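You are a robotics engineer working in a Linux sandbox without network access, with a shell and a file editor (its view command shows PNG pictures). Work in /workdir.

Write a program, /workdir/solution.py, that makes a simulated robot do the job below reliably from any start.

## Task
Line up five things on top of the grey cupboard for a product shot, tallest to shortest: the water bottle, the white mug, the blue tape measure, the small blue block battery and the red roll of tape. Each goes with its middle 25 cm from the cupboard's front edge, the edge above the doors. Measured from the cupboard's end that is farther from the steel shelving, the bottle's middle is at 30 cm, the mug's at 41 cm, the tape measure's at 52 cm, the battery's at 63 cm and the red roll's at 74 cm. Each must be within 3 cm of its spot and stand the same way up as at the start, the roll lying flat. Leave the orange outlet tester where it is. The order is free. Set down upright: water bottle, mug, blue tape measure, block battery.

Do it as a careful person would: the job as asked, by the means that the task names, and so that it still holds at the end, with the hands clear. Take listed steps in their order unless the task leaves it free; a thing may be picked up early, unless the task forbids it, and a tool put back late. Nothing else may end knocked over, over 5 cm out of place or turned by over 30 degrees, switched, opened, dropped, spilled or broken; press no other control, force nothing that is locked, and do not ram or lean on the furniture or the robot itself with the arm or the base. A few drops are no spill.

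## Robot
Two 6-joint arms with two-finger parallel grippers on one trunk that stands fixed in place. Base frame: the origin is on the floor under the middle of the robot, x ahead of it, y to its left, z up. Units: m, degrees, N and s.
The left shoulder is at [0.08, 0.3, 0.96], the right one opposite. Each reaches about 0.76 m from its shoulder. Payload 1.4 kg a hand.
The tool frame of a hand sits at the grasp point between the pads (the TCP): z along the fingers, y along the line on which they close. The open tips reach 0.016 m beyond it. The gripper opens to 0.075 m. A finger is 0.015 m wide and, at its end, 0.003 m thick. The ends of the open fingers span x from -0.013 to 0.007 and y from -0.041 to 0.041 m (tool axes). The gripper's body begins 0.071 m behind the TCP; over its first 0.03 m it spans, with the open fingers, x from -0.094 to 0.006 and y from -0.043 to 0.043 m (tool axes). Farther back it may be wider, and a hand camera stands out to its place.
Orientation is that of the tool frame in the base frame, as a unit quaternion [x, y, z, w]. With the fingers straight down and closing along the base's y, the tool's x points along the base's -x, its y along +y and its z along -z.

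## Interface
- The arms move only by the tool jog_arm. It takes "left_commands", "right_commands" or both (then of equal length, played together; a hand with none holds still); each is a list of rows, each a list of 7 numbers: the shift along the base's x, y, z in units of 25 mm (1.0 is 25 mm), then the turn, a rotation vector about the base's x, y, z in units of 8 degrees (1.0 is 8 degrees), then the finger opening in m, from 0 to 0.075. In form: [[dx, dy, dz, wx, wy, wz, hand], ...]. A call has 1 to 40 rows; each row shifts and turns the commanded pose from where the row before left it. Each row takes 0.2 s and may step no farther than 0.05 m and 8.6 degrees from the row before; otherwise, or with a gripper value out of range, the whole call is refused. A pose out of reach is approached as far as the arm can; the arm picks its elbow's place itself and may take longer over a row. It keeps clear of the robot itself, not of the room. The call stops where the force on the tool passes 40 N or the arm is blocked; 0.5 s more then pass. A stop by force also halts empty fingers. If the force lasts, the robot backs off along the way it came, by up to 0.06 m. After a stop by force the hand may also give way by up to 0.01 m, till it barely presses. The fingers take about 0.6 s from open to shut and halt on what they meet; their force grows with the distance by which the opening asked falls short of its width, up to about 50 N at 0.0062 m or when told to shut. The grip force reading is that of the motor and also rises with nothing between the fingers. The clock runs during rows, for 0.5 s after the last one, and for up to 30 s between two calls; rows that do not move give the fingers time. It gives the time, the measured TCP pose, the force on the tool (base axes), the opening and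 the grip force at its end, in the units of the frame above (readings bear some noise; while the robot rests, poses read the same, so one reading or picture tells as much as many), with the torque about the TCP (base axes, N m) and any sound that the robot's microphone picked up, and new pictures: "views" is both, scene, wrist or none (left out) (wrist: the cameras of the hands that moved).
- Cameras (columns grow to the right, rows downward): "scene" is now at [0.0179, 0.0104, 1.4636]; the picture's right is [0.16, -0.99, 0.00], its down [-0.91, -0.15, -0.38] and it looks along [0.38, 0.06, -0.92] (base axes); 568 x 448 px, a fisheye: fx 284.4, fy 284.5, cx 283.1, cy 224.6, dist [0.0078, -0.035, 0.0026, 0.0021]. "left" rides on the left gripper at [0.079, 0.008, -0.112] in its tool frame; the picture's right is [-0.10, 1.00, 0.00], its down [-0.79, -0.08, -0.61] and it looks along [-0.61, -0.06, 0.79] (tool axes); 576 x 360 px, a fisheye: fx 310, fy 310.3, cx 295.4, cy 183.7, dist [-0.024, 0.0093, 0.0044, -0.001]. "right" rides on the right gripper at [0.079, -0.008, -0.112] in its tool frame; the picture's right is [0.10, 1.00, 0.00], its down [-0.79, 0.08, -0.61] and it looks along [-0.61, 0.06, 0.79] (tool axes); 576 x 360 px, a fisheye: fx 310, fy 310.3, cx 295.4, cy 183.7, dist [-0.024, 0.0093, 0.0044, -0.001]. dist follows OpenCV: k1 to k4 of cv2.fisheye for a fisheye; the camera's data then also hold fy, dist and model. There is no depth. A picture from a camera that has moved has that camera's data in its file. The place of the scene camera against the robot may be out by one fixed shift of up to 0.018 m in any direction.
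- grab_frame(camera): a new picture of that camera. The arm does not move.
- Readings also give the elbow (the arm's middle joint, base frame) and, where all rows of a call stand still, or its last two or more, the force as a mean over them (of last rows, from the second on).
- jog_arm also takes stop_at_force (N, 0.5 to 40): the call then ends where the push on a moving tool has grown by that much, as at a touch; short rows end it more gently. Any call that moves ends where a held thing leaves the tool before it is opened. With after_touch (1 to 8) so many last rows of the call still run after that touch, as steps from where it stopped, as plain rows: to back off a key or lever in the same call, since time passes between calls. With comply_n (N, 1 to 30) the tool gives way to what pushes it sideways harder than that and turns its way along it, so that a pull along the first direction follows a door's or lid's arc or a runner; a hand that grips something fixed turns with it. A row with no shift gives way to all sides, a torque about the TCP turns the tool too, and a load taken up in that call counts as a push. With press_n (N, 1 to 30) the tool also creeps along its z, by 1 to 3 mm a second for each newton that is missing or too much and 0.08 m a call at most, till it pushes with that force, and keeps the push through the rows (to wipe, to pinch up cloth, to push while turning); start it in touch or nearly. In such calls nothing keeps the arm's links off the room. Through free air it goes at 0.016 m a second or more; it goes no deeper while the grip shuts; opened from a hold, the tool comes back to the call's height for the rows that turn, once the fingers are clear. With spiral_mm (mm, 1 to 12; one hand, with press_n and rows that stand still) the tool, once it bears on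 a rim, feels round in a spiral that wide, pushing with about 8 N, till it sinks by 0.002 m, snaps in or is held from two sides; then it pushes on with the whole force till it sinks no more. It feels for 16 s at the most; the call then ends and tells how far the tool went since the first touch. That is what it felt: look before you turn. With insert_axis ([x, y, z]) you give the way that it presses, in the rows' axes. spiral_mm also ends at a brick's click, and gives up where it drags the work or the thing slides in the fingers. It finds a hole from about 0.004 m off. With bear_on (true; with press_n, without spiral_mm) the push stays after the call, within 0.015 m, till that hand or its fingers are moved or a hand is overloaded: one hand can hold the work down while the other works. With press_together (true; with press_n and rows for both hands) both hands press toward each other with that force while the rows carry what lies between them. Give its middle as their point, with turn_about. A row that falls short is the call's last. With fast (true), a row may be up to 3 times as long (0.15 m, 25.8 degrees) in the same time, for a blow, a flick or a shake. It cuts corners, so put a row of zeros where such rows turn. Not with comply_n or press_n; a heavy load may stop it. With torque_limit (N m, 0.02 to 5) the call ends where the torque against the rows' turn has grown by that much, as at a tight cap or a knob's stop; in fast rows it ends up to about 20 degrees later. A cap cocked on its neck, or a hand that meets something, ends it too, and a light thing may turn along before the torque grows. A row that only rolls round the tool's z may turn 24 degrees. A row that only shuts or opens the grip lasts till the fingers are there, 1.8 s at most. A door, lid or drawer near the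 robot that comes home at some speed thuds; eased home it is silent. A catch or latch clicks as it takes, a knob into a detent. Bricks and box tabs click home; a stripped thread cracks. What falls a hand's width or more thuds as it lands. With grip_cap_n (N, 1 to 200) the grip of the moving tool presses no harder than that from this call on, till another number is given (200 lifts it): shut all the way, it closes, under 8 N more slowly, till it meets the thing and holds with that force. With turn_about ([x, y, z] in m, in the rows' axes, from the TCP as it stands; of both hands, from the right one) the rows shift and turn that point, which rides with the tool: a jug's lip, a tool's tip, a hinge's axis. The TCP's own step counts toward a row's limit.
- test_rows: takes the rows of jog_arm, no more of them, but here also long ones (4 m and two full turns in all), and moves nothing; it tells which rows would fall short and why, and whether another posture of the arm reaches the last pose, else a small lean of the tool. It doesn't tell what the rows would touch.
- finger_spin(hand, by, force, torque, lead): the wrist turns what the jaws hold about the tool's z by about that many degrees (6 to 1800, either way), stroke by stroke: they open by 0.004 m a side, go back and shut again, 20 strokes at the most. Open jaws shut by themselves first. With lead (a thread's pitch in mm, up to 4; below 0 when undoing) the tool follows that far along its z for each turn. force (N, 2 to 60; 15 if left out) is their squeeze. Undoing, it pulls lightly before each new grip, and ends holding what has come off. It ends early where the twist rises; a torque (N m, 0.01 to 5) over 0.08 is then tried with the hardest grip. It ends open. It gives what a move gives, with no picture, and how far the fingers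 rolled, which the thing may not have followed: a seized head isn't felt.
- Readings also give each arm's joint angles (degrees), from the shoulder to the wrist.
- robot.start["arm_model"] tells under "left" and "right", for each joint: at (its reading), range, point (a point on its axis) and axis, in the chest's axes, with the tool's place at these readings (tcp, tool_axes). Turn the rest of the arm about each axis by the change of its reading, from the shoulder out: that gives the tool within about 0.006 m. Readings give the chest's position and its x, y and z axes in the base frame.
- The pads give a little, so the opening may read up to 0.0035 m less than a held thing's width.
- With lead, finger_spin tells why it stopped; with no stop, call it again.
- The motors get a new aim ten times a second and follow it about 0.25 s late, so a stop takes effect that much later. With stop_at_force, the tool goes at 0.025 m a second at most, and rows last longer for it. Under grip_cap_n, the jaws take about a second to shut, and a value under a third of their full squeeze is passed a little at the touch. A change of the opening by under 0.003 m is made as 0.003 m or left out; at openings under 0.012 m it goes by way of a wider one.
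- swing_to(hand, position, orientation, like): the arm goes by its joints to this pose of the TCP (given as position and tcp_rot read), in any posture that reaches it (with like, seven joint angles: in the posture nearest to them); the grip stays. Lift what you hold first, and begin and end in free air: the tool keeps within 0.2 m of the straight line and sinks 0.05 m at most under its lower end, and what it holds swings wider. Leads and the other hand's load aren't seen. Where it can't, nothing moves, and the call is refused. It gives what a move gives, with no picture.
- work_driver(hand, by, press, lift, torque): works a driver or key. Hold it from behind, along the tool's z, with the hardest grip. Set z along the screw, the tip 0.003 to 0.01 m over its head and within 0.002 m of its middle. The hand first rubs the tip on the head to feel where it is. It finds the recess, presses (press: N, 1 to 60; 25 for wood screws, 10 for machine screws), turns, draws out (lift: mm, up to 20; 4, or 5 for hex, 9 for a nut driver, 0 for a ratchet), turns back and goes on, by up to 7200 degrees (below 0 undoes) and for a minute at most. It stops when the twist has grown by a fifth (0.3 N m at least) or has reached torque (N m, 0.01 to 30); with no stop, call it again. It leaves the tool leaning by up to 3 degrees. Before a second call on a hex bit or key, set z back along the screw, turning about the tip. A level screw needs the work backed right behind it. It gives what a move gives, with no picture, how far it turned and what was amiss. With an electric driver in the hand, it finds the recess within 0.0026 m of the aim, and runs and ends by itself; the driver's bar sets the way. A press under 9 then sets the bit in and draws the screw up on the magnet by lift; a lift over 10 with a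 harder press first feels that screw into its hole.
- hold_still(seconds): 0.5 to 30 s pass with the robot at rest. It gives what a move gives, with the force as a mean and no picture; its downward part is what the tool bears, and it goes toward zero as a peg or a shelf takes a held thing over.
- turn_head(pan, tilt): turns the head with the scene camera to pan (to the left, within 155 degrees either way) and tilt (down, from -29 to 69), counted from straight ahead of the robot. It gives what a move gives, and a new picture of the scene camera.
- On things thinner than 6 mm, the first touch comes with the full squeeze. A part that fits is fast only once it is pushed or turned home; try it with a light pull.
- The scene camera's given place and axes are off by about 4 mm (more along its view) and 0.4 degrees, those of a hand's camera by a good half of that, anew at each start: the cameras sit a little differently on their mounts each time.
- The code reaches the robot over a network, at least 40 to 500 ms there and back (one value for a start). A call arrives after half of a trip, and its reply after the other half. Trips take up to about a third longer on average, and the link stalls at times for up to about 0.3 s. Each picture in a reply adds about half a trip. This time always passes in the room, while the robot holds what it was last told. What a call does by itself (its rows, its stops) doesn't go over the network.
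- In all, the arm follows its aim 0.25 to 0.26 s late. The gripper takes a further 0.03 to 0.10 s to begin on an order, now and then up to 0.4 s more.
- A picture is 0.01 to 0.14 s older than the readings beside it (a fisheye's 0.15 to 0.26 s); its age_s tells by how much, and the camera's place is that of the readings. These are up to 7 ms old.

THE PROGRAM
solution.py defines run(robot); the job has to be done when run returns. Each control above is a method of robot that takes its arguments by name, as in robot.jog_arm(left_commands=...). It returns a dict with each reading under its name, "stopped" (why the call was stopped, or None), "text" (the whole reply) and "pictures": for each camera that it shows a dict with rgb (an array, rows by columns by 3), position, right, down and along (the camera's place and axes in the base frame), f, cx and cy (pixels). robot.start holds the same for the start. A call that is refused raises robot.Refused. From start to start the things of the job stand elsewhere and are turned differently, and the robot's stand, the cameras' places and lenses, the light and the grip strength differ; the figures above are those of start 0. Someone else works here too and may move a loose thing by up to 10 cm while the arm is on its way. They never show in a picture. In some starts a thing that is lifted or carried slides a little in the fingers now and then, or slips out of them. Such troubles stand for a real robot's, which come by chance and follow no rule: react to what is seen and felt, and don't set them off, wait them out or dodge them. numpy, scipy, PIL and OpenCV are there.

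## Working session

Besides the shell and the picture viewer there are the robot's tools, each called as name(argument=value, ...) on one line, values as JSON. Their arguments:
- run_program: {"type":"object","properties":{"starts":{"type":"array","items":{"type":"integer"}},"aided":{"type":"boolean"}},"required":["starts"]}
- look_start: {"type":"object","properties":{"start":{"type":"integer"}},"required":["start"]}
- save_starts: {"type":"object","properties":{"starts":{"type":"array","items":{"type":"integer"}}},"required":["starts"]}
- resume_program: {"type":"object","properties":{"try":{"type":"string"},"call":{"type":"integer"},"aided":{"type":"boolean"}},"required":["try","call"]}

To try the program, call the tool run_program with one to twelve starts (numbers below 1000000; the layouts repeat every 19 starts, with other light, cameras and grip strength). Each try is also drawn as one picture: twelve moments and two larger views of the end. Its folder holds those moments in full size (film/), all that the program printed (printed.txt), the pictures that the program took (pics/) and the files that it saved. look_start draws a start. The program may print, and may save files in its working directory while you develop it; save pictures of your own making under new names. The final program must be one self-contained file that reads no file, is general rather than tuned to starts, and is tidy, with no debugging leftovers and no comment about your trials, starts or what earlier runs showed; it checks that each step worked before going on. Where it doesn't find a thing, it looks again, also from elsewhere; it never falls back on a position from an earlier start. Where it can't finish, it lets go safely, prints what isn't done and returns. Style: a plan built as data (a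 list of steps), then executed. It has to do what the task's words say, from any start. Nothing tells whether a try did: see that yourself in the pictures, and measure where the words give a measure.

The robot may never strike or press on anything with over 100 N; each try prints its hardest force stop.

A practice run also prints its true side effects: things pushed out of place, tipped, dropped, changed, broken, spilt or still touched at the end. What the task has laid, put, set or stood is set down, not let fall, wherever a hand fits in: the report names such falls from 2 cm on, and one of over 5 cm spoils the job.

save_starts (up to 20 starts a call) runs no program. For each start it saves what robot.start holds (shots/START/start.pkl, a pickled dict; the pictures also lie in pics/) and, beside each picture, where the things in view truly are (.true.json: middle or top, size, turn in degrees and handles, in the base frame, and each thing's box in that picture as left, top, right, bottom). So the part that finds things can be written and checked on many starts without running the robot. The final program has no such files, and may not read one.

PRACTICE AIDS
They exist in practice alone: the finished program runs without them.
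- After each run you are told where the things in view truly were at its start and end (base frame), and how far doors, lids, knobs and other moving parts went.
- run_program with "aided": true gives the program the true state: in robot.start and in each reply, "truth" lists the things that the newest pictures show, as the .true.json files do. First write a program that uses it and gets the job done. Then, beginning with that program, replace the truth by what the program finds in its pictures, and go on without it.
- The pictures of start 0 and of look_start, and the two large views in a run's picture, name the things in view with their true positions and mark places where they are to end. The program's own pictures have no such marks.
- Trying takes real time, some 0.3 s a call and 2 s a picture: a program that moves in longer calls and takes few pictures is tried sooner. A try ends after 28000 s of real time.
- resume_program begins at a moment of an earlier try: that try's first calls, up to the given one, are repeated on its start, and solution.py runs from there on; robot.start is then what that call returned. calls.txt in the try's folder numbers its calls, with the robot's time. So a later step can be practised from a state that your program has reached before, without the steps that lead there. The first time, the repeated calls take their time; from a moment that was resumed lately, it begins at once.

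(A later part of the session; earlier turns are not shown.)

run_program(starts=[110,111,112,113,114,115,116,117,118,119,120], aided=false)

```text
start 110: the program ran to its end; ended at 295 s after 90 calls; force stops 0; side effects: none; picture: runs/019_start110/film.png
truly, at the start (base frame, m): water bottle middle [0.511, 0.045, 0.986], turned 48.0 degrees; gear cupboard top top [0.683, -0.15, 0.88], turned -90.0 degrees; mug middle [0.579, -0.069, 0.927], turned 0.0 degrees; tape measure middle [0.612, -0.328, 0.913], turned 0.0 degrees; block battery middle [0.553, -0.475, 0.904], turned 4.0 degrees; insulating tape middle [0.58, -0.2, 0.889], turned 0.0 degrees; outlet tester middle [0.56, 0.234, 0.894], turned 0.0 degrees; right gear cupboard door middle [0.457, -0.399, 0.68], turned to 0.0 degrees (shut 0.0, open 108.0); left gear cupboard door middle [0.457, 0.099, 0.68], turned to 0.0 degrees (shut 0.0, open 108.0); lid middle [0.511, 0.045, 1.09], turned 48.0 degrees
truly, at the end (base frame, m): water bottle middle [0.714, 0.046, 0.986], turned 58.0 degrees; gear cupboard top top [0.683, -0.15, 0.88], turned -90.0 degrees; mug middle [0.726, -0.075, 0.927], turned -27.0 degrees; tape measure middle [0.709, -0.173, 0.913], turned 10.0 degrees; block battery middle [0.713, -0.281, 0.904], turned 10.0 degrees; insulating tape middle [0.714, -0.393, 0.889], turned -5.0 degrees; outlet tester middle [0.56, 0.234, 0.894], turned 0.0 degrees; right gear cupboard door middle [0.457, -0.399, 0.68], turned to 0.0 degrees (shut 0.0, open 108.0)
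truly, parts that move: right gear cupboard door turns from 0 (shut) to 108 (open) degrees: 0 at the start, 0 to 0 on the way, 0 at the end; left gear cupboard door turns from 0 (shut) to 108 (open) degrees: 0 at the start, 0 to 0 on the way, 0 at the end
the right arm: stopped in row 12 (right hand): the held thing left the tool; the commanded pose is now the measured one
the right arm: stopped in row 13 (right hand): the held thing left the tool; the commanded pose is now the measured one
the right arm: stopped in row 16 (right hand): the held thing left the tool; the commanded pose is now the measured one
All five things stand at their spots.

start 111: the program ran to its end; ended at 215 s after 67 calls; force stops 0; side effects: none; picture: runs/019_start111/film.png
truly, at the start (base frame, m): water bottle middle [0.601, 0.074, 0.986], turned -48.0 degrees; gear cupboard top top [0.683, -0.2, 0.88], turned -90.0 degrees; mug middle [0.574, -0.138, 0.927], turned 0.0 degrees; tape measure middle [0.655, -0.396, 0.913], turned 0.0 degrees; block battery middle [0.608, -0.462, 0.904], turned 9.0 degrees; insulating tape middle [0.58, -0.25, 0.889], turned 0.0 degrees; outlet tester middle [0.56, 0.184, 0.894], turned 0.0 degrees; right gear cupboard door middle [0.457, -0.449, 0.68], turned to 0.0 degrees (shut 0.0, open 108.0); left gear cupboard door middle [0.457, 0.049, 0.68], turned to 0.0 degrees (shut 0.0, open 108.0); lid middle [0.601, 0.074, 1.09], turned -48.0 degrees
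truly, at the end (base frame, m): water bottle middle [0.718, 0.002, 0.986], turned -47.0 degrees; gear cupboard top top [0.683, -0.2, 0.88], turned -90.0 degrees; mug middle [0.732, -0.119, 0.927], turned -4.0 degrees; tape measure middle [0.715, -0.222, 0.913], turned 9.0 degrees; block battery middle [0.715, -0.329, 0.904], turned 10.0 degrees; insulating tape middle [0.719, -0.44, 0.889], turned -10.0 degrees; outlet tester middle [0.56, 0.184, 0.894], turned 0.0 degrees; right gear cupboard door middle [0.457, -0.449, 0.68], turned to 0.0 degrees (shut 0.0, open 108.0)
truly, parts that move: right gear cupboard door turns from 0 (shut) to 108 (open) degrees: 0 at the start, 0 to 0 on the way, 0 at the end; left gear cupboard door turns from 0 (shut) to 108 (open) degrees: 0 at the start, 0 to 0 on the way, 0 at the end
the mug is not where it was
All five things stand at their spots.

start 112: the program ran to its end; ended at 208 s after 63 calls; force stops 0; side effects: none; picture: runs/019_start112/film.png
truly, at the start (base frame, m): water bottle middle [0.546, 0.051, 0.986], turned 52.0 degrees; gear cupboard top top [0.683, -0.2, 0.88], turned -90.0 degrees; mug middle [0.639, -0.118, 0.927], turned 0.0 degrees; tape measure middle [0.636, -0.313, 0.913], turned 0.0 degrees; block battery middle [0.529, -0.392, 0.904], turned 167.0 degrees; insulating tape middle [0.543, -0.261, 0.889], turned -89.0 degrees; outlet tester middle [0.56, 0.184, 0.894], turned 0.0 degrees; right gear cupboard door middle [0.457, -0.449, 0.68], turned to 0.0 degrees (shut 0.0, open 108.0); left gear cupboard door middle [0.457, 0.049, 0.68], turned to 0.0 degrees (shut 0.0, open 108.0); lid middle [0.546, 0.051, 1.09], turned 52.0 degrees
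truly, at the end (base frame, m): water bottle middle [0.712, -0.01, 0.986], turned 49.0 degrees; gear cupboard top top [0.683, -0.2, 0.88], turned -90.0 degrees; mug middle [0.723, -0.112, 0.927], turned 10.0 degrees; tape measure middle [0.712, -0.221, 0.913], turned 9.0 degrees; block battery middle [0.717, -0.329, 0.904], turned -170.0 degrees; insulating tape middle [0.715, -0.442, 0.889], turned -99.0 degrees; right gear cupboard door middle [0.457, -0.449, 0.68], turned to 0.0 degrees (shut 0.0, open 108.0); outlet tester middle [0.56, 0.184, 0.894], turned 0.0 degrees
truly, parts that move: right gear cupboard door turns from 0 (shut) to 108 (open) degrees: 0 at the start, 0 to 0 on the way, 0 at the end; left gear cupboard door turns from 0 (shut) to 108 (open) degrees: 0 at the start, 0 to 0 on the way, 0 at the end
All five things stand at their spots.

start 113: the program ran to its end; ended at 206 s after 63 calls; force stops 0; side effects: none; picture: runs/019_start113/film.png
truly, at the start (base frame, m): water bottle middle [0.64, 0.084, 0.986], turned -128.0 degrees; gear cupboard top top [0.683, -0.2, 0.88], turned -90.0 degrees; mug middle [0.603, -0.109, 0.927], turned 0.0 degrees; tape measure middle [0.555, -0.382, 0.913], turned 0.0 degrees; block battery middle [0.64, -0.479, 0.904], turned 16.0 degrees; insulating tape middle [0.522, -0.218, 0.889], turned 152.0 degrees; outlet tester middle [0.56, 0.184, 0.894], turned 0.0 degrees; right gear cupboard door middle [0.457, -0.449, 0.68], turned to 0.0 degrees (shut 0.0, open 108.0); left gear cupboard door middle [0.457, 0.049, 0.68], turned to 0.0 degrees (shut 0.0, open 108.0); lid middle [0.64, 0.084, 1.09], turned -128.0 degrees
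truly, at the end (base frame, m): water bottle middle [0.719, -0.003, 0.986], turned -138.0 degrees; gear cupboard top top [0.683, -0.2, 0.88], turned -90.0 degrees; mug middle [0.723, -0.112, 0.927], turned 7.0 degrees; tape measure middle [0.717, -0.222, 0.913], turned 20.0 degrees; block battery middle [0.717, -0.33, 0.904], turned 74.0 degrees; insulating tape middle [0.719, -0.439, 0.889], turned 142.0 degrees; right gear cupboard door middle [0.457, -0.449, 0.68], turned to 0.0 degrees (shut 0.0, open 108.0); outlet tester middle [0.56, 0.184, 0.894], turned 0.0 degrees
truly, parts that move: right gear cupboard door turns from 0 (shut) to 108 (open) degrees: 0 at the start, 0 to 0 on the way, 0 at the end; left gear cupboard door turns from 0 (shut) to 108 (open) degrees: 0 at the start, 0 to 0 on the way, 0 at the end
All five things stand at their spots.

start 114: the program ran to its end; ended at 212 s after 63 calls; force stops 0; side effects: none; picture: runs/019_start114/film.png
truly, at the start (base frame, m): water bottle middle [0.499, -0.047, 0.986], turned -160.0 degrees; gear cupboard top top [0.683, -0.2, 0.88], turned -90.0 degrees; mug middle [0.569, -0.141, 0.927], turned 0.0 degrees; tape measure middle [0.586, -0.414, 0.913], turned 0.0 degrees; block battery middle [0.505, -0.449, 0.904], turned 43.0 degrees; insulating tape middle [0.518, -0.252, 0.889], turned -7.0 degrees; outlet tester middle [0.56, 0.184, 0.894], turned 0.0 degrees; right gear cupboard door middle [0.457, -0.449, 0.68], turned to 0.0 degrees (shut 0.0, open 108.0); left gear cupboard door middle [0.457, 0.049, 0.68], turned to 0.0 degrees (shut 0.0, open 108.0); lid middle [0.499, -0.047, 1.09], turned -160.0 degrees
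truly, at the end (base frame, m): water bottle middle [0.715, 0.001, 0.986], turned -171.0 degrees; gear cupboard top top [0.683, -0.2, 0.88], turned -90.0 degrees; mug middle [0.723, -0.113, 0.927], turned -1.0 degrees; tape measure middle [0.715, -0.221, 0.913], turned 27.0 degrees; block battery middle [0.718, -0.33, 0.904], turned 89.0 degrees; insulating tape middle [0.722, -0.439, 0.889], turned -7.0 degrees; right gear cupboard door middle [0.457, -0.449, 0.68], turned to 0.0 degrees (shut 0.0, open 108.0)
truly, parts that move: right gear cupboard door turns from 0 (shut) to 108 (open) degrees: 0 at the start, 0 to 0 on the way, 0 at the end; left gear cupboard door turns from 0 (shut) to 108 (open) degrees: 0 at the start, 0 to 0 on the way, 0 at the end
All five things stand at their spots.

start 115: the program ran to its end; ended at 200 s after 63 calls; force stops 0; side effects: none; picture: runs/019_start115/film.png
truly, at the start (base frame, m): water bottle middle [0.57, 0.071, 0.986], turned -78.0 degrees; gear cupboard top top [0.683, -0.15, 0.88], turned -90.0 degrees; mug middle [0.556, -0.072, 0.927], turned 0.0 degrees; tape measure middle [0.591, -0.328, 0.913], turned 0.0 degrees; block battery middle [0.69, -0.445, 0.904], turned -35.0 degrees; insulating tape middle [0.492, -0.24, 0.889], turned -180.0 degrees; outlet tester middle [0.56, 0.234, 0.894], turned 0.0 degrees; right gear cupboard door middle [0.457, -0.399, 0.68], turned to 0.0 degrees (shut 0.0, open 108.0); left gear cupboard door middle [0.457, 0.099, 0.68], turned to 0.0 degrees (shut 0.0, open 108.0); lid middle [0.57, 0.071, 1.09], turned -78.0 degrees
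truly, at the end (base frame, m): water bottle middle [0.715, 0.043, 0.986], turned -78.0 degrees; gear cupboard top top [0.683, -0.15, 0.88], turned -90.0 degrees; mug middle [0.717, -0.059, 0.927], turned 7.0 degrees; tape measure middle [0.713, -0.168, 0.913], turned 20.0 degrees; block battery middle [0.716, -0.28, 0.904], turned 10.0 degrees; insulating tape middle [0.723, -0.386, 0.889], turned 165.0 degrees; outlet tester middle [0.56, 0.234, 0.894], turned 0.0 degrees; right gear cupboard door middle [0.457, -0.399, 0.68], turned to 0.0 degrees (shut 0.0, open 108.0)
truly, parts that move: right gear cupboard door turns from 0 (shut) to 108 (open) degrees: 0 at the start, 0 to 0 on the way, 0 at the end; left gear cupboard door turns from 0 (shut) to 108 (open) degrees: 0 at the start, 0 to 0 on the way, 0 at the end
All five things stand at their spots.

start 116: the program ran to its end; ended at 209 s after 63 calls; force stops 0; side effects: none; picture: runs/019_start116/film.png
truly, at the start (base frame, m): water bottle middle [0.586, 0.054, 0.986], turned 158.0 degrees; gear cupboard top top [0.683, -0.15, 0.88], turned -90.0 degrees; mug middle [0.616, -0.15, 0.927], turned 0.0 degrees; tape measure middle [0.656, -0.336, 0.913], turned 0.0 degrees; insulating tape middle [0.495, -0.215, 0.889], turned 91.0 degrees; outlet tester middle [0.56, 0.234, 0.894], turned 0.0 degrees; right gear cupboard door middle [0.457, -0.399, 0.68], turned to 0.0 degrees (shut 0.0, open 108.0); left gear cupboard door middle [0.457, 0.099, 0.68], turned to 0.0 degrees (shut 0.0, open 108.0); lid middle [0.586, 0.054, 1.09], turned 158.0 degrees
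truly, at the end (base frame, m): water bottle middle [0.717, 0.043, 0.986], turned 158.0 degrees; gear cupboard top top [0.683, -0.15, 0.88], turned -90.0 degrees; mug middle [0.728, -0.06, 0.927], turned 7.0 degrees; tape measure middle [0.712, -0.174, 0.913], turned 20.0 degrees; block battery middle [0.718, -0.282, 0.904], turned 99.0 degrees; insulating tape middle [0.715, -0.391, 0.889], turned 81.0 degrees; outlet tester middle [0.56, 0.234, 0.894], turned 0.0 degrees; right gear cupboard door middle [0.457, -0.399, 0.68], turned to 0.0 degrees (shut 0.0, open 108.0)
truly, parts that move: right gear cupboard door turns from 0 (shut) to 108 (open) degrees: 0 at the start, 0 to 0 on the way, 0 at the end; left gear cupboard door turns from 0 (shut) to 108 (open) degrees: 0 at the start, 0 to 0 on the way, 0 at the end
All five things stand at their spots.

start 117: the program ran to its end; ended at 213 s after 63 calls; force stops 0; side effects: none; picture: runs/019_start117/film.png
truly, at the start (base frame, m): water bottle middle [0.528, -0.067, 0.986], turned -42.0 degrees; gear cupboard top top [0.683, -0.2, 0.88], turned -90.0 degrees; mug middle [0.659, -0.108, 0.927], turned 0.0 degrees; tape measure middle [0.609, -0.415, 0.913], turned 0.0 degrees; block battery middle [0.691, -0.462, 0.904], turned 50.0 degrees; insulating tape middle [0.523, -0.201, 0.889], turned -49.0 degrees; outlet tester middle [0.56, 0.184, 0.894], turned 0.0 degrees; right gear cupboard door middle [0.457, -0.449, 0.68], turned to 0.0 degrees (shut 0.0, open 108.0); left gear cupboard door middle [0.457, 0.049, 0.68], turned to 0.0 degrees (shut 0.0, open 108.0); lid middle [0.528, -0.067, 1.09], turned -42.0 degrees
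truly, at the end (base frame, m): water bottle middle [0.715, -0.008, 0.986], turned -32.0 degrees; gear cupboard top top [0.683, -0.2, 0.88], turned -90.0 degrees; mug middle [0.719, -0.111, 0.927], turned 10.0 degrees; tape measure middle [0.714, -0.221, 0.913], turned 28.0 degrees; block battery middle [0.718, -0.333, 0.904], turned 86.0 degrees; insulating tape middle [0.712, -0.444, 0.889], turned -70.0 degrees; right gear cupboard door middle [0.457, -0.449, 0.68], turned to 0.0 degrees (shut 0.0, open 108.0); outlet tester middle [0.56, 0.184, 0.894], turned 0.0 degrees
truly, parts that move: right gear cupboard door turns from 0 (shut) to 108 (open) degrees: 0 at the start, 0 to 0 on the way, 0 at the end; left gear cupboard door turns from 0 (shut) to 108 (open) degrees: 0 at the start, 0 to 0 on the way, 0 at the end
All five things stand at their spots.

start 118: the program ran to its end; ended at 228 s after 72 calls; force stops 0; side effects: none; picture: runs/019_start118/film.png
truly, at the start (base frame, m): water bottle middle [0.662, 0.091, 0.986], turned -107.0 degrees; gear cupboard top top [0.683, -0.2, 0.88], turned -90.0 degrees; mug middle [0.692, -0.156, 0.927], turned 0.0 degrees; tape measure middle [0.629, -0.384, 0.913], turned 0.0 degrees; block battery middle [0.553, -0.428, 0.904], turned 82.0 degrees; insulating tape middle [0.583, -0.19, 0.889], turned 8.0 degrees; outlet tester middle [0.56, 0.184, 0.894], turned 0.0 degrees; right gear cupboard door middle [0.457, -0.449, 0.68], turned to 0.0 degrees (shut 0.0, open 108.0); left gear cupboard door middle [0.457, 0.049, 0.68], turned to 0.0 degrees (shut 0.0, open 108.0); lid middle [0.662, 0.091, 1.09], turned -107.0 degrees
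truly, at the end (base frame, m): water bottle middle [0.716, -0.006, 0.986], turned -107.0 degrees; gear cupboard top top [0.683, -0.2, 0.88], turned -90.0 degrees; mug middle [0.734, -0.118, 0.927], turned -17.0 degrees; tape measure middle [0.714, -0.22, 0.913], turned 21.0 degrees; block battery middle [0.72, -0.33, 0.904], turned 114.0 degrees; insulating tape middle [0.719, -0.44, 0.889], turned -2.0 degrees; right gear cupboard door middle [0.457, -0.449, 0.68], turned to 0.0 degrees (shut 0.0, open 108.0); outlet tester middle [0.56, 0.184, 0.894], turned 0.0 degrees
truly, parts that move: right gear cupboard door turns from 0 (shut) to 108 (open) degrees: 0 at the start, 0 to 0 on the way, 0 at the end; left gear cupboard door turns from 0 (shut) to 108 (open) degrees: 0 at the start, 0 to 0 on the way, 0 at the end
the right arm: stopped in row 16 (right hand): the held thing left the tool; the commanded pose is now the measured one
All five things stand at their spots.

start 119: the program ran to its end; ended at 202 s after 63 calls; force stops 0; side effects: none; picture: runs/019_start119/film.png
truly, at the start (base frame, m): water bottle middle [0.658, 0.081, 0.986], turned 76.0 degrees; gear cupboard top top [0.683, -0.2, 0.88], turned -90.0 degrees; mug middle [0.665, -0.189, 0.927], turned 0.0 degrees; tape measure middle [0.665, -0.348, 0.913], turned 0.0 degrees; block battery middle [0.496, -0.425, 0.904], turned 167.0 degrees; insulating tape middle [0.534, -0.261, 0.889], turned -84.0 degrees; outlet tester middle [0.56, 0.184, 0.894], turned 0.0 degrees; right gear cupboard door middle [0.457, -0.449, 0.68], turned to 0.0 degrees (shut 0.0, open 108.0); left gear cupboard door middle [0.457, 0.049, 0.68], turned to 0.0 degrees (shut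 0.0, open 108.0); lid middle [0.658, 0.081, 1.09], turned 76.0 degrees
truly, at the end (base frame, m): water bottle middle [0.714, -0.007, 0.986], turned 76.0 degrees; gear cupboard top top [0.683, -0.2, 0.88], turned -90.0 degrees; mug middle [0.725, -0.114, 0.927], turned 10.0 degrees; tape measure middle [0.716, -0.221, 0.913], turned 40.0 degrees; block battery middle [0.723, -0.332, 0.904], turned -170.0 degrees; insulating tape middle [0.723, -0.444, 0.889], turned -80.0 degrees; right gear cupboard door middle [0.457, -0.449, 0.68], turned to 0.0 degrees (shut 0.0, open 108.0); outlet tester middle [0.56, 0.184, 0.894], turned 0.0 degrees
truly, parts that move: right gear cupboard door turns from 0 (shut) to 108 (open) degrees: 0 at the start, 0 to 0 on the way, 0 at the end; left gear cupboard door turns from 0 (shut) to 108 (open) degrees: 0 at the start, 0 to 0 on the way, 0 at the end
All five things stand at their spots.

start 120: the program ran to its end; ended at 212 s after 63 calls; force stops 0; side effects: none; picture: runs/019_start120/film.png
truly, at the start (base frame, m): water bottle middle [0.657, -0.018, 0.986], turned 16.0 degrees; gear cupboard top top [0.683, -0.15, 0.88], turned -90.0 degrees; mug middle [0.677, -0.165, 0.927], turned 0.0 degrees; tape measure middle [0.51, -0.385, 0.913], turned 0.0 degrees; block battery middle [0.614, -0.414, 0.904], turned 60.0 degrees; insulating tape middle [0.554, -0.209, 0.889], turned -88.0 degrees; outlet tester middle [0.56, 0.234, 0.894], turned 0.0 degrees; right gear cupboard door middle [0.457, -0.399, 0.68], turned to 0.0 degrees (shut 0.0, open 108.0); left gear cupboard door middle [0.457, 0.099, 0.68], turned to 0.0 degrees (shut 0.0, open 108.0); lid middle [0.657, -0.018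, 1.09], turned 16.0 degrees
truly, at the end (base frame, m): water bottle middle [0.714, 0.044, 0.986], turned 26.0 degrees; gear cupboard top top [0.683, -0.15, 0.88], turned -90.0 degrees; mug middle [0.727, -0.06, 0.927], turned 16.0 degrees; tape measure middle [0.712, -0.174, 0.913], turned 39.0 degrees; block battery middle [0.718, -0.282, 0.904], turned 101.0 degrees; insulating tape middle [0.72, -0.391, 0.889], turned -101.0 degrees; outlet tester middle [0.56, 0.234, 0.894], turned 0.0 degrees; right gear cupboard door middle [0.457, -0.399, 0.68], turned to 0.0 degrees (shut 0.0, open 108.0)
truly, parts that move: right gear cupboard door turns from 0 (shut) to 108 (open) degrees: 0 at the start, 0 to 0 on the way, 0 at the end; left gear cupboard door turns from 0 (shut) to 108 (open) degrees: 0 at the start, 0 to 0 on the way, 0 at the end
All five things stand at their spots.
```

View /workdir/runs/019_start110/film.png

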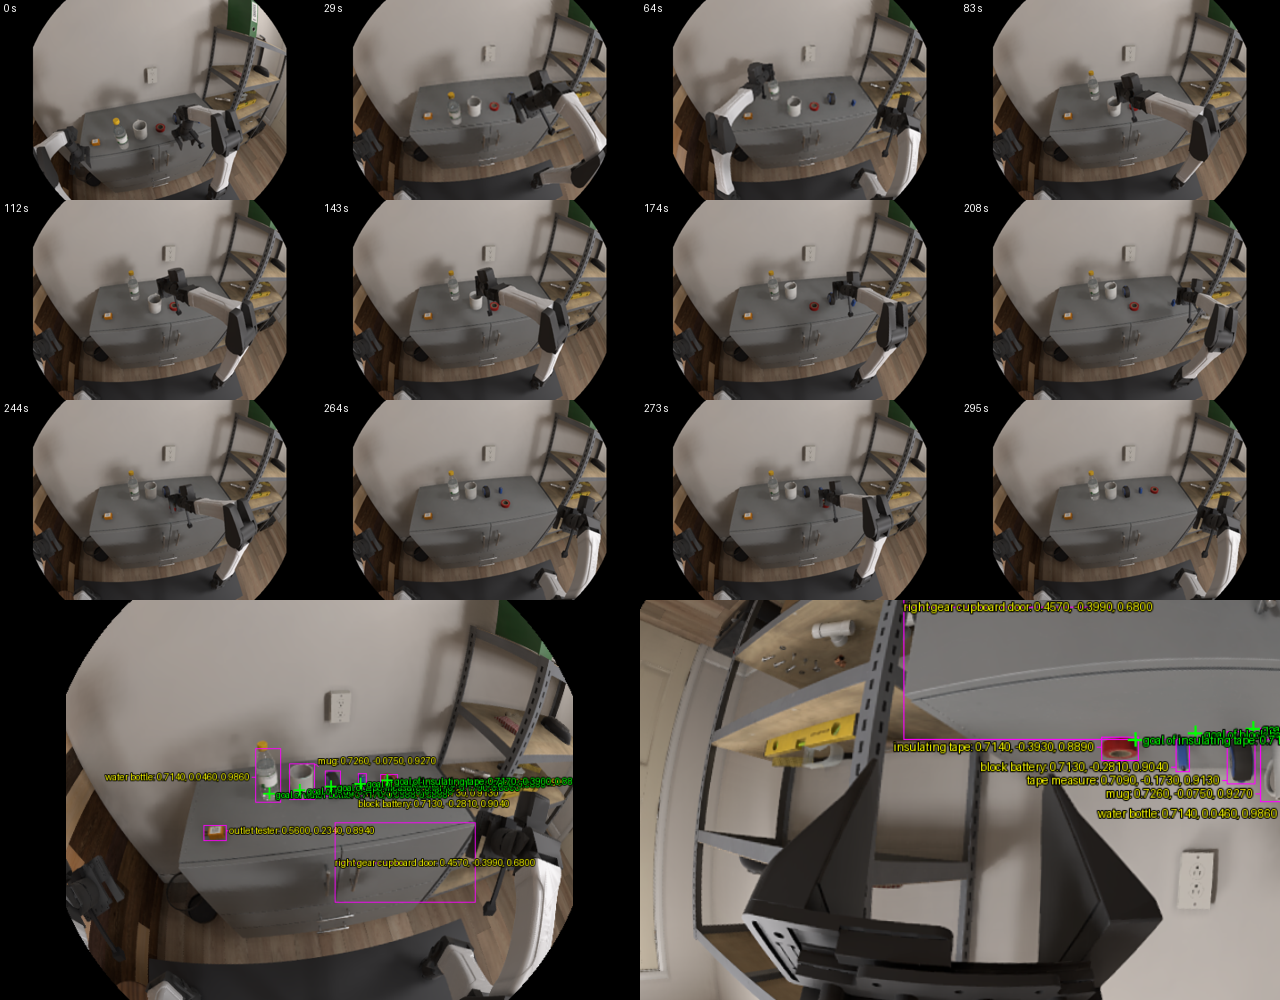

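```bash
cd /workdir; cmp solution.py runs/019_start110/solution.py && cmp solution.py runs/018_start100/solution.py && echo same; python3 - <<'E'
import cv2,glob,numpy as np
rows=[]
for r in ['019_start114','019_start118','019_start110']:
    f=sorted(glob.glob(f'runs/{r}/film/*.png')); ims=[cv2.imread(x) for x in f]
    pick=[1,4,5,6,11]
    row=[]
    for k in pick:
        im=ims[k]; h,w=im.shape[:2]; im=cv2.resize(im[int(h*.28):int(h*.75),int(w*.2):int(w*.85)],(320,190)); cv2.putText(im,r[-3:]+' '+f[k].split('_')[-1][:-4],(4,16),0,.5,(0,255,255),1); row.append(im)
    rows.append(np.hstack(row))
cv2.imwrite('pics/check019.png',np.vstack(rows))
E
```

```text
same
```

View /workdir/pics/check019.png

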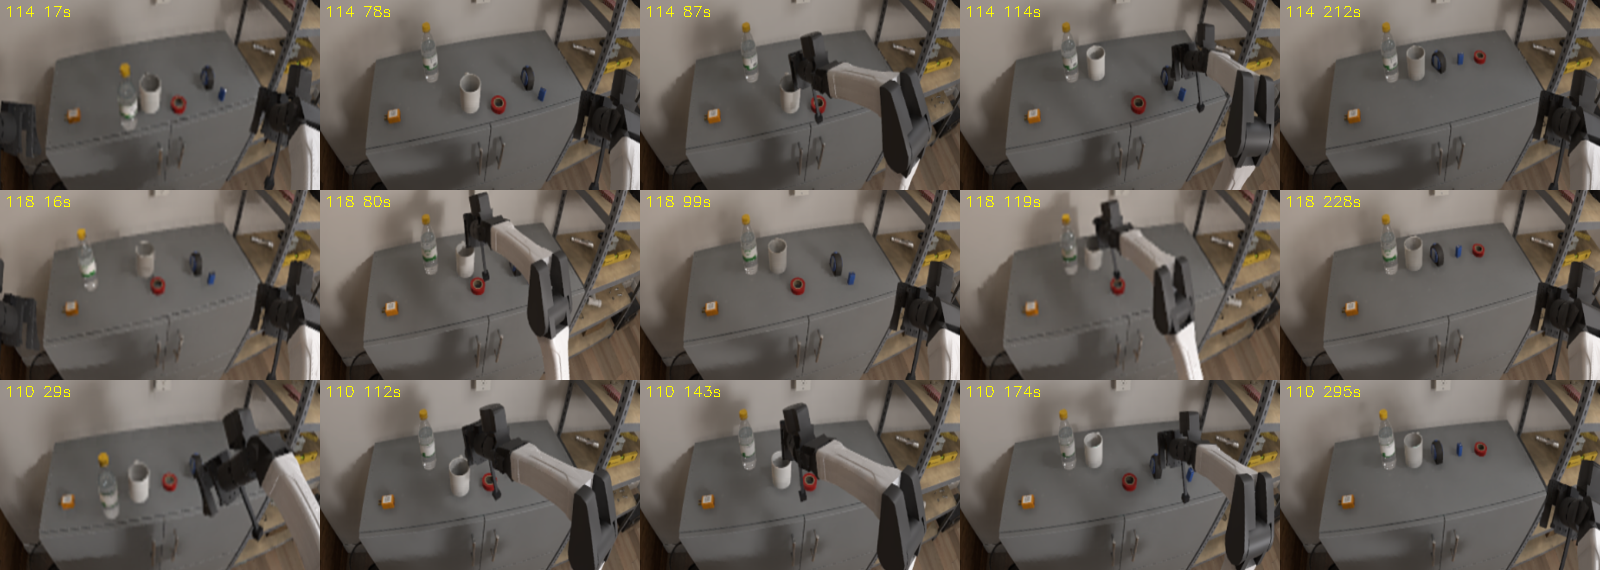

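run_program(starts=[2741,18305,47112,90377,135790,262144,388001,504913,641207,777215,912468], aided=false)

```text
start 2741: the program ran to its end; ended at 216 s after 63 calls; force stops 0; side effects: none; picture: runs/020_start2741/film.png
truly, at the start (base frame, m): water bottle middle [0.658, 0.081, 0.986], turned 76.0 degrees; gear cupboard top top [0.683, -0.2, 0.88], turned -90.0 degrees; mug middle [0.665, -0.189, 0.927], turned 0.0 degrees; tape measure middle [0.665, -0.348, 0.913], turned 0.0 degrees; block battery middle [0.496, -0.425, 0.904], turned 167.0 degrees; insulating tape middle [0.534, -0.261, 0.889], turned -84.0 degrees; outlet tester middle [0.56, 0.184, 0.894], turned 0.0 degrees; right gear cupboard door middle [0.457, -0.449, 0.68], turned to 0.0 degrees (shut 0.0, open 108.0); left gear cupboard door middle [0.457, 0.049, 0.68], turned to 0.0 degrees (shut 0.0, open 108.0); lid middle [0.658, 0.081, 1.09], turned 76.0 degrees
truly, at the end (base frame, m): water bottle middle [0.715, -0.004, 0.986], turned 76.0 degrees; gear cupboard top top [0.683, -0.2, 0.88], turned -90.0 degrees; mug middle [0.721, -0.112, 0.927], turned 12.0 degrees; tape measure middle [0.717, -0.218, 0.913], turned 39.0 degrees; block battery middle [0.722, -0.334, 0.904], turned -170.0 degrees; insulating tape middle [0.719, -0.443, 0.889], turned -84.0 degrees; right gear cupboard door middle [0.457, -0.449, 0.68], turned to 0.0 degrees (shut 0.0, open 108.0); outlet tester middle [0.56, 0.184, 0.894], turned 0.0 degrees
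truly, parts that move: right gear cupboard door turns from 0 (shut) to 108 (open) degrees: 0 at the start, 0 to 0 on the way, 0 at the end; left gear cupboard door turns from 0 (shut) to 108 (open) degrees: 0 at the start, 0 to 0 on the way, 0 at the end
All five things stand at their spots.

start 18305: the program ran to its end; ended at 203 s after 63 calls; force stops 0; side effects: none; picture: runs/020_start18305/film.png
truly, at the start (base frame, m): water bottle middle [0.649, -0.053, 0.986], turned -148.0 degrees; gear cupboard top top [0.683, -0.2, 0.88], turned -90.0 degrees; mug middle [0.526, -0.1, 0.927], turned 0.0 degrees; tape measure middle [0.619, -0.396, 0.913], turned 0.0 degrees; block battery middle [0.537, -0.455, 0.904], turned -26.0 degrees; insulating tape middle [0.597, -0.258, 0.889], turned 10.0 degrees; outlet tester middle [0.56, 0.184, 0.894], turned 0.0 degrees; right gear cupboard door middle [0.457, -0.449, 0.68], turned to 0.0 degrees (shut 0.0, open 108.0); left gear cupboard door middle [0.457, 0.049, 0.68], turned to 0.0 degrees (shut 0.0, open 108.0); lid middle [0.649, -0.053, 1.09], turned -148.0 degrees
truly, at the end (base frame, m): water bottle middle [0.714, -0.003, 0.986], turned -136.0 degrees; gear cupboard top top [0.683, -0.2, 0.88], turned -90.0 degrees; mug middle [0.716, -0.108, 0.927], turned 9.0 degrees; tape measure middle [0.715, -0.218, 0.913], turned -10.0 degrees; block battery middle [0.729, -0.332, 0.904], turned 9.0 degrees; insulating tape middle [0.712, -0.438, 0.889], turned 1.0 degrees; right gear cupboard door middle [0.457, -0.449, 0.68], turned to 0.0 degrees (shut 0.0, open 108.0); outlet tester middle [0.56, 0.184, 0.894], turned 0.0 degrees
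truly, parts that move: right gear cupboard door turns from 0 (shut) to 108 (open) degrees: 0 at the start, 0 to 0 on the way, 0 at the end; left gear cupboard door turns from 0 (shut) to 108 (open) degrees: 0 at the start, 0 to 0 on the way, 0 at the end
All five things stand at their spots.

start 47112: the program ran to its end; ended at 204 s after 65 calls; force stops 0; side effects: none; picture: runs/020_start47112/film.png
truly, at the start (base frame, m): water bottle middle [0.648, 0.003, 0.986], turned -93.0 degrees; gear cupboard top top [0.683, -0.2, 0.88], turned -90.0 degrees; mug middle [0.521, -0.083, 0.927], turned 0.0 degrees; tape measure middle [0.609, -0.356, 0.913], turned 0.0 degrees; block battery middle [0.538, -0.412, 0.904], turned 150.0 degrees; insulating tape middle [0.513, -0.226, 0.889], turned -158.0 degrees; outlet tester middle [0.56, 0.184, 0.894], turned 0.0 degrees; right gear cupboard door middle [0.457, -0.449, 0.68], turned to 0.0 degrees (shut 0.0, open 108.0); left gear cupboard door middle [0.457, 0.049, 0.68], turned to 0.0 degrees (shut 0.0, open 108.0); lid middle [0.648, 0.003, 1.09], turned -93.0 degrees
truly, at the end (base frame, m): water bottle middle [0.715, -0.002, 0.986], turned -94.0 degrees; gear cupboard top top [0.683, -0.2, 0.88], turned -90.0 degrees; mug middle [0.724, -0.112, 0.927], turned -16.0 degrees; tape measure middle [0.712, -0.222, 0.913], turned 29.0 degrees; block battery middle [0.717, -0.332, 0.904], turned 179.0 degrees; insulating tape middle [0.72, -0.438, 0.889], turned -176.0 degrees; right gear cupboard door middle [0.457, -0.449, 0.68], turned to 0.0 degrees (shut 0.0, open 108.0); outlet tester middle [0.56, 0.184, 0.894], turned 0.0 degrees
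truly, parts that move: right gear cupboard door turns from 0 (shut) to 108 (open) degrees: 0 at the start, 0 to 0 on the way, 0 at the end; left gear cupboard door turns from 0 (shut) to 108 (open) degrees: 0 at the start, 0 to 0 on the way, 0 at the end
All five things stand at their spots.

start 90377: the program ran to its end; ended at 229 s after 67 calls; force stops 0; side effects: none; picture: runs/020_start90377/film.png
truly, at the start (base frame, m): water bottle middle [0.553, 0.04, 0.986], turned -93.0 degrees; gear cupboard top top [0.683, -0.2, 0.88], turned -90.0 degrees; mug middle [0.65, -0.125, 0.927], turned 0.0 degrees; tape measure middle [0.662, -0.304, 0.913], turned 0.0 degrees; block battery middle [0.655, -0.496, 0.904], turned -147.0 degrees; insulating tape middle [0.54, -0.256, 0.889], turned -10.0 degrees; outlet tester middle [0.56, 0.184, 0.894], turned 0.0 degrees; right gear cupboard door middle [0.457, -0.449, 0.68], turned to 0.0 degrees (shut 0.0, open 108.0); left gear cupboard door middle [0.457, 0.049, 0.68], turned to 0.0 degrees (shut 0.0, open 108.0); lid middle [0.553, 0.04, 1.09], turned -93.0 degrees
truly, at the end (base frame, m): water bottle middle [0.72, 0.009, 0.986], turned -116.0 degrees; gear cupboard top top [0.683, -0.2, 0.88], turned -90.0 degrees; mug middle [0.724, -0.113, 0.927], turned 7.0 degrees; tape measure middle [0.713, -0.223, 0.913], turned 8.0 degrees; block battery middle [0.719, -0.328, 0.904], turned -171.0 degrees; insulating tape middle [0.717, -0.439, 0.889], turned -21.0 degrees; right gear cupboard door middle [0.457, -0.449, 0.68], turned to 0.0 degrees (shut 0.0, open 108.0); outlet tester middle [0.56, 0.184, 0.894], turned 0.0 degrees
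truly, parts that move: right gear cupboard door turns from 0 (shut) to 108 (open) degrees: 0 at the start, 0 to 0 on the way, 0 at the end; left gear cupboard door turns from 0 (shut) to 108 (open) degrees: 0 at the start, 0 to 0 on the way, 0 at the end
the mug is not where it was
All five things stand at their spots.

start 135790: the program ran to its end; ended at 239 s after 67 calls; force stops 0; side effects: none; picture: runs/020_start135790/film.png
truly, at the start (base frame, m): water bottle middle [0.601, 0.074, 0.986], turned -48.0 degrees; gear cupboard top top [0.683, -0.2, 0.88], turned -90.0 degrees; mug middle [0.574, -0.138, 0.927], turned 0.0 degrees; tape measure middle [0.655, -0.396, 0.913], turned 0.0 degrees; block battery middle [0.608, -0.462, 0.904], turned 9.0 degrees; insulating tape middle [0.58, -0.25, 0.889], turned 0.0 degrees; outlet tester middle [0.56, 0.184, 0.894], turned 0.0 degrees; right gear cupboard door middle [0.457, -0.449, 0.68], turned to 0.0 degrees (shut 0.0, open 108.0); left gear cupboard door middle [0.457, 0.049, 0.68], turned to 0.0 degrees (shut 0.0, open 108.0); lid middle [0.601, 0.074, 1.09], turned -48.0 degrees
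truly, at the end (base frame, m): water bottle middle [0.716, 0.003, 0.986], turned -47.0 degrees; gear cupboard top top [0.683, -0.2, 0.88], turned -90.0 degrees; mug middle [0.723, -0.115, 0.927], turned 7.0 degrees; tape measure middle [0.716, -0.222, 0.913], turned 8.0 degrees; block battery middle [0.711, -0.329, 0.904], turned 10.0 degrees; insulating tape middle [0.717, -0.439, 0.889], turned -10.0 degrees; right gear cupboard door middle [0.457, -0.449, 0.68], turned to 0.0 degrees (shut 0.0, open 108.0); outlet tester middle [0.56, 0.184, 0.894], turned 0.0 degrees
truly, parts that move: right gear cupboard door turns from 0 (shut) to 108 (open) degrees: 0 at the start, 0 to 0 on the way, 0 at the end; left gear cupboard door turns from 0 (shut) to 108 (open) degrees: 0 at the start, 0 to 0 on the way, 0 at the end
the mug is not where it was
All five things stand at their spots.

start 262144: the program ran to its end; ended at 208 s after 64 calls; force stops 0; side effects: none; picture: runs/020_start262144/film.png
truly, at the start (base frame, m): water bottle middle [0.57, 0.071, 0.986], turned -78.0 degrees; gear cupboard top top [0.683, -0.15, 0.88], turned -90.0 degrees; mug middle [0.556, -0.072, 0.927], turned 0.0 degrees; tape measure middle [0.591, -0.328, 0.913], turned 0.0 degrees; block battery middle [0.69, -0.445, 0.904], turned -35.0 degrees; insulating tape middle [0.492, -0.24, 0.889], turned -180.0 degrees; outlet tester middle [0.56, 0.234, 0.894], turned 0.0 degrees; right gear cupboard door middle [0.457, -0.399, 0.68], turned to 0.0 degrees (shut 0.0, open 108.0); left gear cupboard door middle [0.457, 0.099, 0.68], turned to 0.0 degrees (shut 0.0, open 108.0); lid middle [0.57, 0.071, 1.09], turned -78.0 degrees
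truly, at the end (base frame, m): water bottle middle [0.713, 0.045, 0.986], turned -78.0 degrees; gear cupboard top top [0.683, -0.15, 0.88], turned -90.0 degrees; mug middle [0.717, -0.061, 0.927], turned 9.0 degrees; tape measure middle [0.71, -0.17, 0.913], turned 19.0 degrees; block battery middle [0.716, -0.279, 0.904], turned 10.0 degrees; insulating tape middle [0.716, -0.388, 0.889], turned 171.0 degrees; outlet tester middle [0.56, 0.234, 0.894], turned 0.0 degrees; right gear cupboard door middle [0.457, -0.399, 0.68], turned to 0.0 degrees (shut 0.0, open 108.0)
truly, parts that move: right gear cupboard door turns from 0 (shut) to 108 (open) degrees: 0 at the start, 0 to 0 on the way, 0 at the end; left gear cupboard door turns from 0 (shut) to 108 (open) degrees: 0 at the start, 0 to 0 on the way, 0 at the end
All five things stand at their spots.

start 388001: the program ran to its end; ended at 224 s after 63 calls; force stops 0; side effects: none; picture: runs/020_start388001/film.png
truly, at the start (base frame, m): water bottle middle [0.586, 0.054, 0.986], turned 158.0 degrees; gear cupboard top top [0.683, -0.15, 0.88], turned -90.0 degrees; mug middle [0.616, -0.15, 0.927], turned 0.0 degrees; tape measure middle [0.656, -0.336, 0.913], turned 0.0 degrees; insulating tape middle [0.495, -0.215, 0.889], turned 91.0 degrees; outlet tester middle [0.56, 0.234, 0.894], turned 0.0 degrees; right gear cupboard door middle [0.457, -0.399, 0.68], turned to 0.0 degrees (shut 0.0, open 108.0); left gear cupboard door middle [0.457, 0.099, 0.68], turned to 0.0 degrees (shut 0.0, open 108.0); lid middle [0.586, 0.054, 1.09], turned 158.0 degrees
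truly, at the end (base frame, m): water bottle middle [0.717, 0.046, 0.986], turned 158.0 degrees; gear cupboard top top [0.683, -0.15, 0.88], turned -90.0 degrees; mug middle [0.724, -0.065, 0.927], turned 5.0 degrees; tape measure middle [0.708, -0.171, 0.913], turned 21.0 degrees; block battery middle [0.714, -0.282, 0.904], turned 99.0 degrees; insulating tape middle [0.718, -0.391, 0.889], turned 80.0 degrees; outlet tester middle [0.56, 0.234, 0.894], turned 0.0 degrees; right gear cupboard door middle [0.457, -0.399, 0.68], turned to 0.0 degrees (shut 0.0, open 108.0)
truly, parts that move: right gear cupboard door turns from 0 (shut) to 108 (open) degrees: 0 at the start, 0 to 0 on the way, 0 at the end; left gear cupboard door turns from 0 (shut) to 108 (open) degrees: 0 at the start, 0 to 0 on the way, 0 at the end
All five things stand at their spots.

start 504913: the program ran to its end; ended at 215 s after 64 calls; force stops 0; side effects: none; picture: runs/020_start504913/film.png
truly, at the start (base frame, m): water bottle middle [0.627, 0.045, 0.986], turned -40.0 degrees; gear cupboard top top [0.683, -0.2, 0.88], turned -90.0 degrees; mug middle [0.54, -0.159, 0.927], turned 0.0 degrees; tape measure middle [0.607, -0.415, 0.913], turned 0.0 degrees; block battery middle [0.578, -0.475, 0.904], turned -166.0 degrees; insulating tape middle [0.58, -0.25, 0.889], turned 0.0 degrees; outlet tester middle [0.56, 0.184, 0.894], turned 0.0 degrees; right gear cupboard door middle [0.457, -0.449, 0.68], turned to 0.0 degrees (shut 0.0, open 108.0); left gear cupboard door middle [0.457, 0.049, 0.68], turned to 0.0 degrees (shut 0.0, open 108.0); lid middle [0.627, 0.045, 1.09], turned -40.0 degrees
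truly, at the end (base frame, m): water bottle middle [0.717, 0.001, 0.986], turned -40.0 degrees; gear cupboard top top [0.683, -0.2, 0.88], turned -90.0 degrees; mug middle [0.73, -0.115, 0.927], turned -2.0 degrees; tape measure middle [0.716, -0.22, 0.913], turned 10.0 degrees; block battery middle [0.718, -0.327, 0.904], turned -180.0 degrees; insulating tape middle [0.718, -0.44, 0.889], turned -10.0 degrees; right gear cupboard door middle [0.457, -0.449, 0.68], turned to 0.0 degrees (shut 0.0, open 108.0); outlet tester middle [0.56, 0.184, 0.894], turned 0.0 degrees
truly, parts that move: right gear cupboard door turns from 0 (shut) to 108 (open) degrees: 0 at the start, 0 to 0 on the way, 0 at the end; left gear cupboard door turns from 0 (shut) to 108 (open) degrees: 0 at the start, 0 to 0 on the way, 0 at the end
All five things stand at their spots.

start 641207: the program ran to its end; ended at 200 s after 63 calls; force stops 0; side effects: none; picture: runs/020_start641207/film.png
truly, at the start (base frame, m): water bottle middle [0.623, 0.056, 0.986], turned 23.0 degrees; gear cupboard top top [0.683, -0.2, 0.88], turned -90.0 degrees; mug middle [0.613, -0.156, 0.927], turned 0.0 degrees; tape measure middle [0.533, -0.34, 0.913], turned 0.0 degrees; block battery middle [0.547, -0.507, 0.904], turned 139.0 degrees; insulating tape middle [0.571, -0.254, 0.889], turned -90.0 degrees; outlet tester middle [0.56, 0.184, 0.894], turned 0.0 degrees; right gear cupboard door middle [0.457, -0.449, 0.68], turned to 0.0 degrees (shut 0.0, open 108.0); left gear cupboard door middle [0.457, 0.049, 0.68], turned to 0.0 degrees (shut 0.0, open 108.0); lid middle [0.623, 0.056, 1.09], turned 23.0 degrees
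truly, at the end (base frame, m): water bottle middle [0.719, 0.001, 0.986], turned 24.0 degrees; gear cupboard top top [0.683, -0.2, 0.88], turned -90.0 degrees; mug middle [0.725, -0.118, 0.927], turned -1.0 degrees; tape measure middle [0.702, -0.223, 0.913], turned 7.0 degrees; block battery middle [0.708, -0.331, 0.904], turned -170.0 degrees; insulating tape middle [0.702, -0.44, 0.889], turned -99.0 degrees; outlet tester middle [0.56, 0.184, 0.894], turned 0.0 degrees; right gear cupboard door middle [0.457, -0.449, 0.68], turned to 0.0 degrees (shut 0.0, open 108.0)
truly, parts that move: right gear cupboard door turns from 0 (shut) to 108 (open) degrees: 0 at the start, 0 to 0 on the way, 0 at the end; left gear cupboard door turns from 0 (shut) to 108 (open) degrees: 0 at the start, 0 to 0 on the way, 0 at the end
All five things stand at their spots.

start 777215: the program ran to its end; ended at 206 s after 64 calls; force stops 0; side effects: none; picture: runs/020_start777215/film.png
truly, at the start (base frame, m): water bottle middle [0.57, 0.071, 0.986], turned -78.0 degrees; gear cupboard top top [0.683, -0.15, 0.88], turned -90.0 degrees; mug middle [0.556, -0.072, 0.927], turned 0.0 degrees; tape measure middle [0.591, -0.328, 0.913], turned 0.0 degrees; block battery middle [0.69, -0.445, 0.904], turned -35.0 degrees; insulating tape middle [0.492, -0.24, 0.889], turned -180.0 degrees; outlet tester middle [0.56, 0.234, 0.894], turned 0.0 degrees; right gear cupboard door middle [0.457, -0.399, 0.68], turned to 0.0 degrees (shut 0.0, open 108.0); left gear cupboard door middle [0.457, 0.099, 0.68], turned to 0.0 degrees (shut 0.0, open 108.0); lid middle [0.57, 0.071, 1.09], turned -78.0 degrees
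truly, at the end (base frame, m): water bottle middle [0.713, 0.045, 0.986], turned -78.0 degrees; gear cupboard top top [0.683, -0.15, 0.88], turned -90.0 degrees; mug middle [0.737, -0.062, 0.927], turned -10.0 degrees; tape measure middle [0.71, -0.172, 0.913], turned 20.0 degrees; block battery middle [0.718, -0.28, 0.904], turned 10.0 degrees; insulating tape middle [0.714, -0.39, 0.889], turned 171.0 degrees; outlet tester middle [0.56, 0.234, 0.894], turned 0.0 degrees; right gear cupboard door middle [0.457, -0.399, 0.68], turned to 0.0 degrees (shut 0.0, open 108.0)
truly, parts that move: right gear cupboard door turns from 0 (shut) to 108 (open) degrees: 0 at the start, 0 to 0 on the way, 0 at the end; left gear cupboard door turns from 0 (shut) to 108 (open) degrees: 0 at the start, 0 to 0 on the way, 0 at the end
All five things stand at their spots.

start 912468: the program ran to its end; ended at 236 s after 67 calls; force stops 0; side effects: none; picture: runs/020_start912468/film.png
truly, at the start (base frame, m): water bottle middle [0.578, 0.015, 0.986], turned -62.0 degrees; gear cupboard top top [0.683, -0.15, 0.88], turned -90.0 degrees; mug middle [0.572, -0.086, 0.927], turned 0.0 degrees; tape measure middle [0.65, -0.331, 0.913], turned 0.0 degrees; block battery middle [0.541, -0.475, 0.904], turned 49.0 degrees; insulating tape middle [0.539, -0.194, 0.889], turned -26.0 degrees; outlet tester middle [0.56, 0.234, 0.894], turned 0.0 degrees; right gear cupboard door middle [0.457, -0.399, 0.68], turned to 0.0 degrees (shut 0.0, open 108.0); left gear cupboard door middle [0.457, 0.099, 0.68], turned to 0.0 degrees (shut 0.0, open 108.0); lid middle [0.578, 0.015, 1.09], turned -62.0 degrees
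truly, at the end (base frame, m): water bottle middle [0.712, 0.053, 0.986], turned -52.0 degrees; gear cupboard top top [0.683, -0.15, 0.88], turned -90.0 degrees; mug middle [0.722, -0.054, 0.927], turned 17.0 degrees; tape measure middle [0.712, -0.171, 0.913], turned 40.0 degrees; block battery middle [0.723, -0.28, 0.904], turned 100.0 degrees; insulating tape middle [0.719, -0.388, 0.889], turned -40.0 degrees; outlet tester middle [0.56, 0.234, 0.894], turned 0.0 degrees; right gear cupboard door middle [0.457, -0.399, 0.68], turned to 0.0 degrees (shut 0.0, open 108.0)
truly, parts that move: right gear cupboard door turns from 0 (shut) to 108 (open) degrees: 0 at the start, 0 to 0 on the way, 0 at the end; left gear cupboard door turns from 0 (shut) to 108 (open) degrees: 0 at the start, 0 to 0 on the way, 0 at the end
the red roll is not where it was
All five things stand at their spots.
```

```bash
cd /workdir && for d in runs/018_* runs/019_* runs/020_*; do cmp -s solution.py $d/solution.py || echo differs $d; done; ls -d runs/018_* runs/019_* runs/020_* | wc -l; grep -c "left the tool" runs/0{18,19,20}_*/printed.txt | grep -v ':0'; grep "not where\|another way\|Not done\|did not\|not in the" runs/0{18,19,20}_*/printed.txt; grep -n -E "^(import|from) " solution.py; grep -n -i -E "open\(|pickle|truth|imwrite|np\.load" solution.py; tail -12 solution.py
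```

```text
32
runs/018_start101/printed.txt:1
runs/019_start110/printed.txt:3
runs/019_start118/printed.txt:1
runs/018_start103/printed.txt:the red roll is not where it was
runs/018_start108/printed.txt:the red roll is not where it was
runs/019_start111/printed.txt:the mug is not where it was
runs/020_start135790/printed.txt:the mug is not where it was
runs/020_start90377/printed.txt:the mug is not where it was
runs/020_start912468/printed.txt:the red roll is not where it was
10:import heapq
11:import itertools
12:from dataclasses import dataclass
14:import cv2
15:import numpy as np
16:from scipy.sparse import csr_matrix
17:from scipy.sparse.csgraph import dijkstra
18:from scipy.spatial.transform import Rotation
                    np.linalg.norm(self.poses[n][:2] - expected[n][:2]) < 0.006 for n in expected)):
                plan = self.plan()


def run(robot):
    job = Job(robot)
    try:
        job.work()
    except (Trouble, robot.Refused) as trouble:
        print(trouble)
    left = job.unplaced()
    print('Not done: ' + ', '.join(left) if left else 'All five things stand at their spots.')
```

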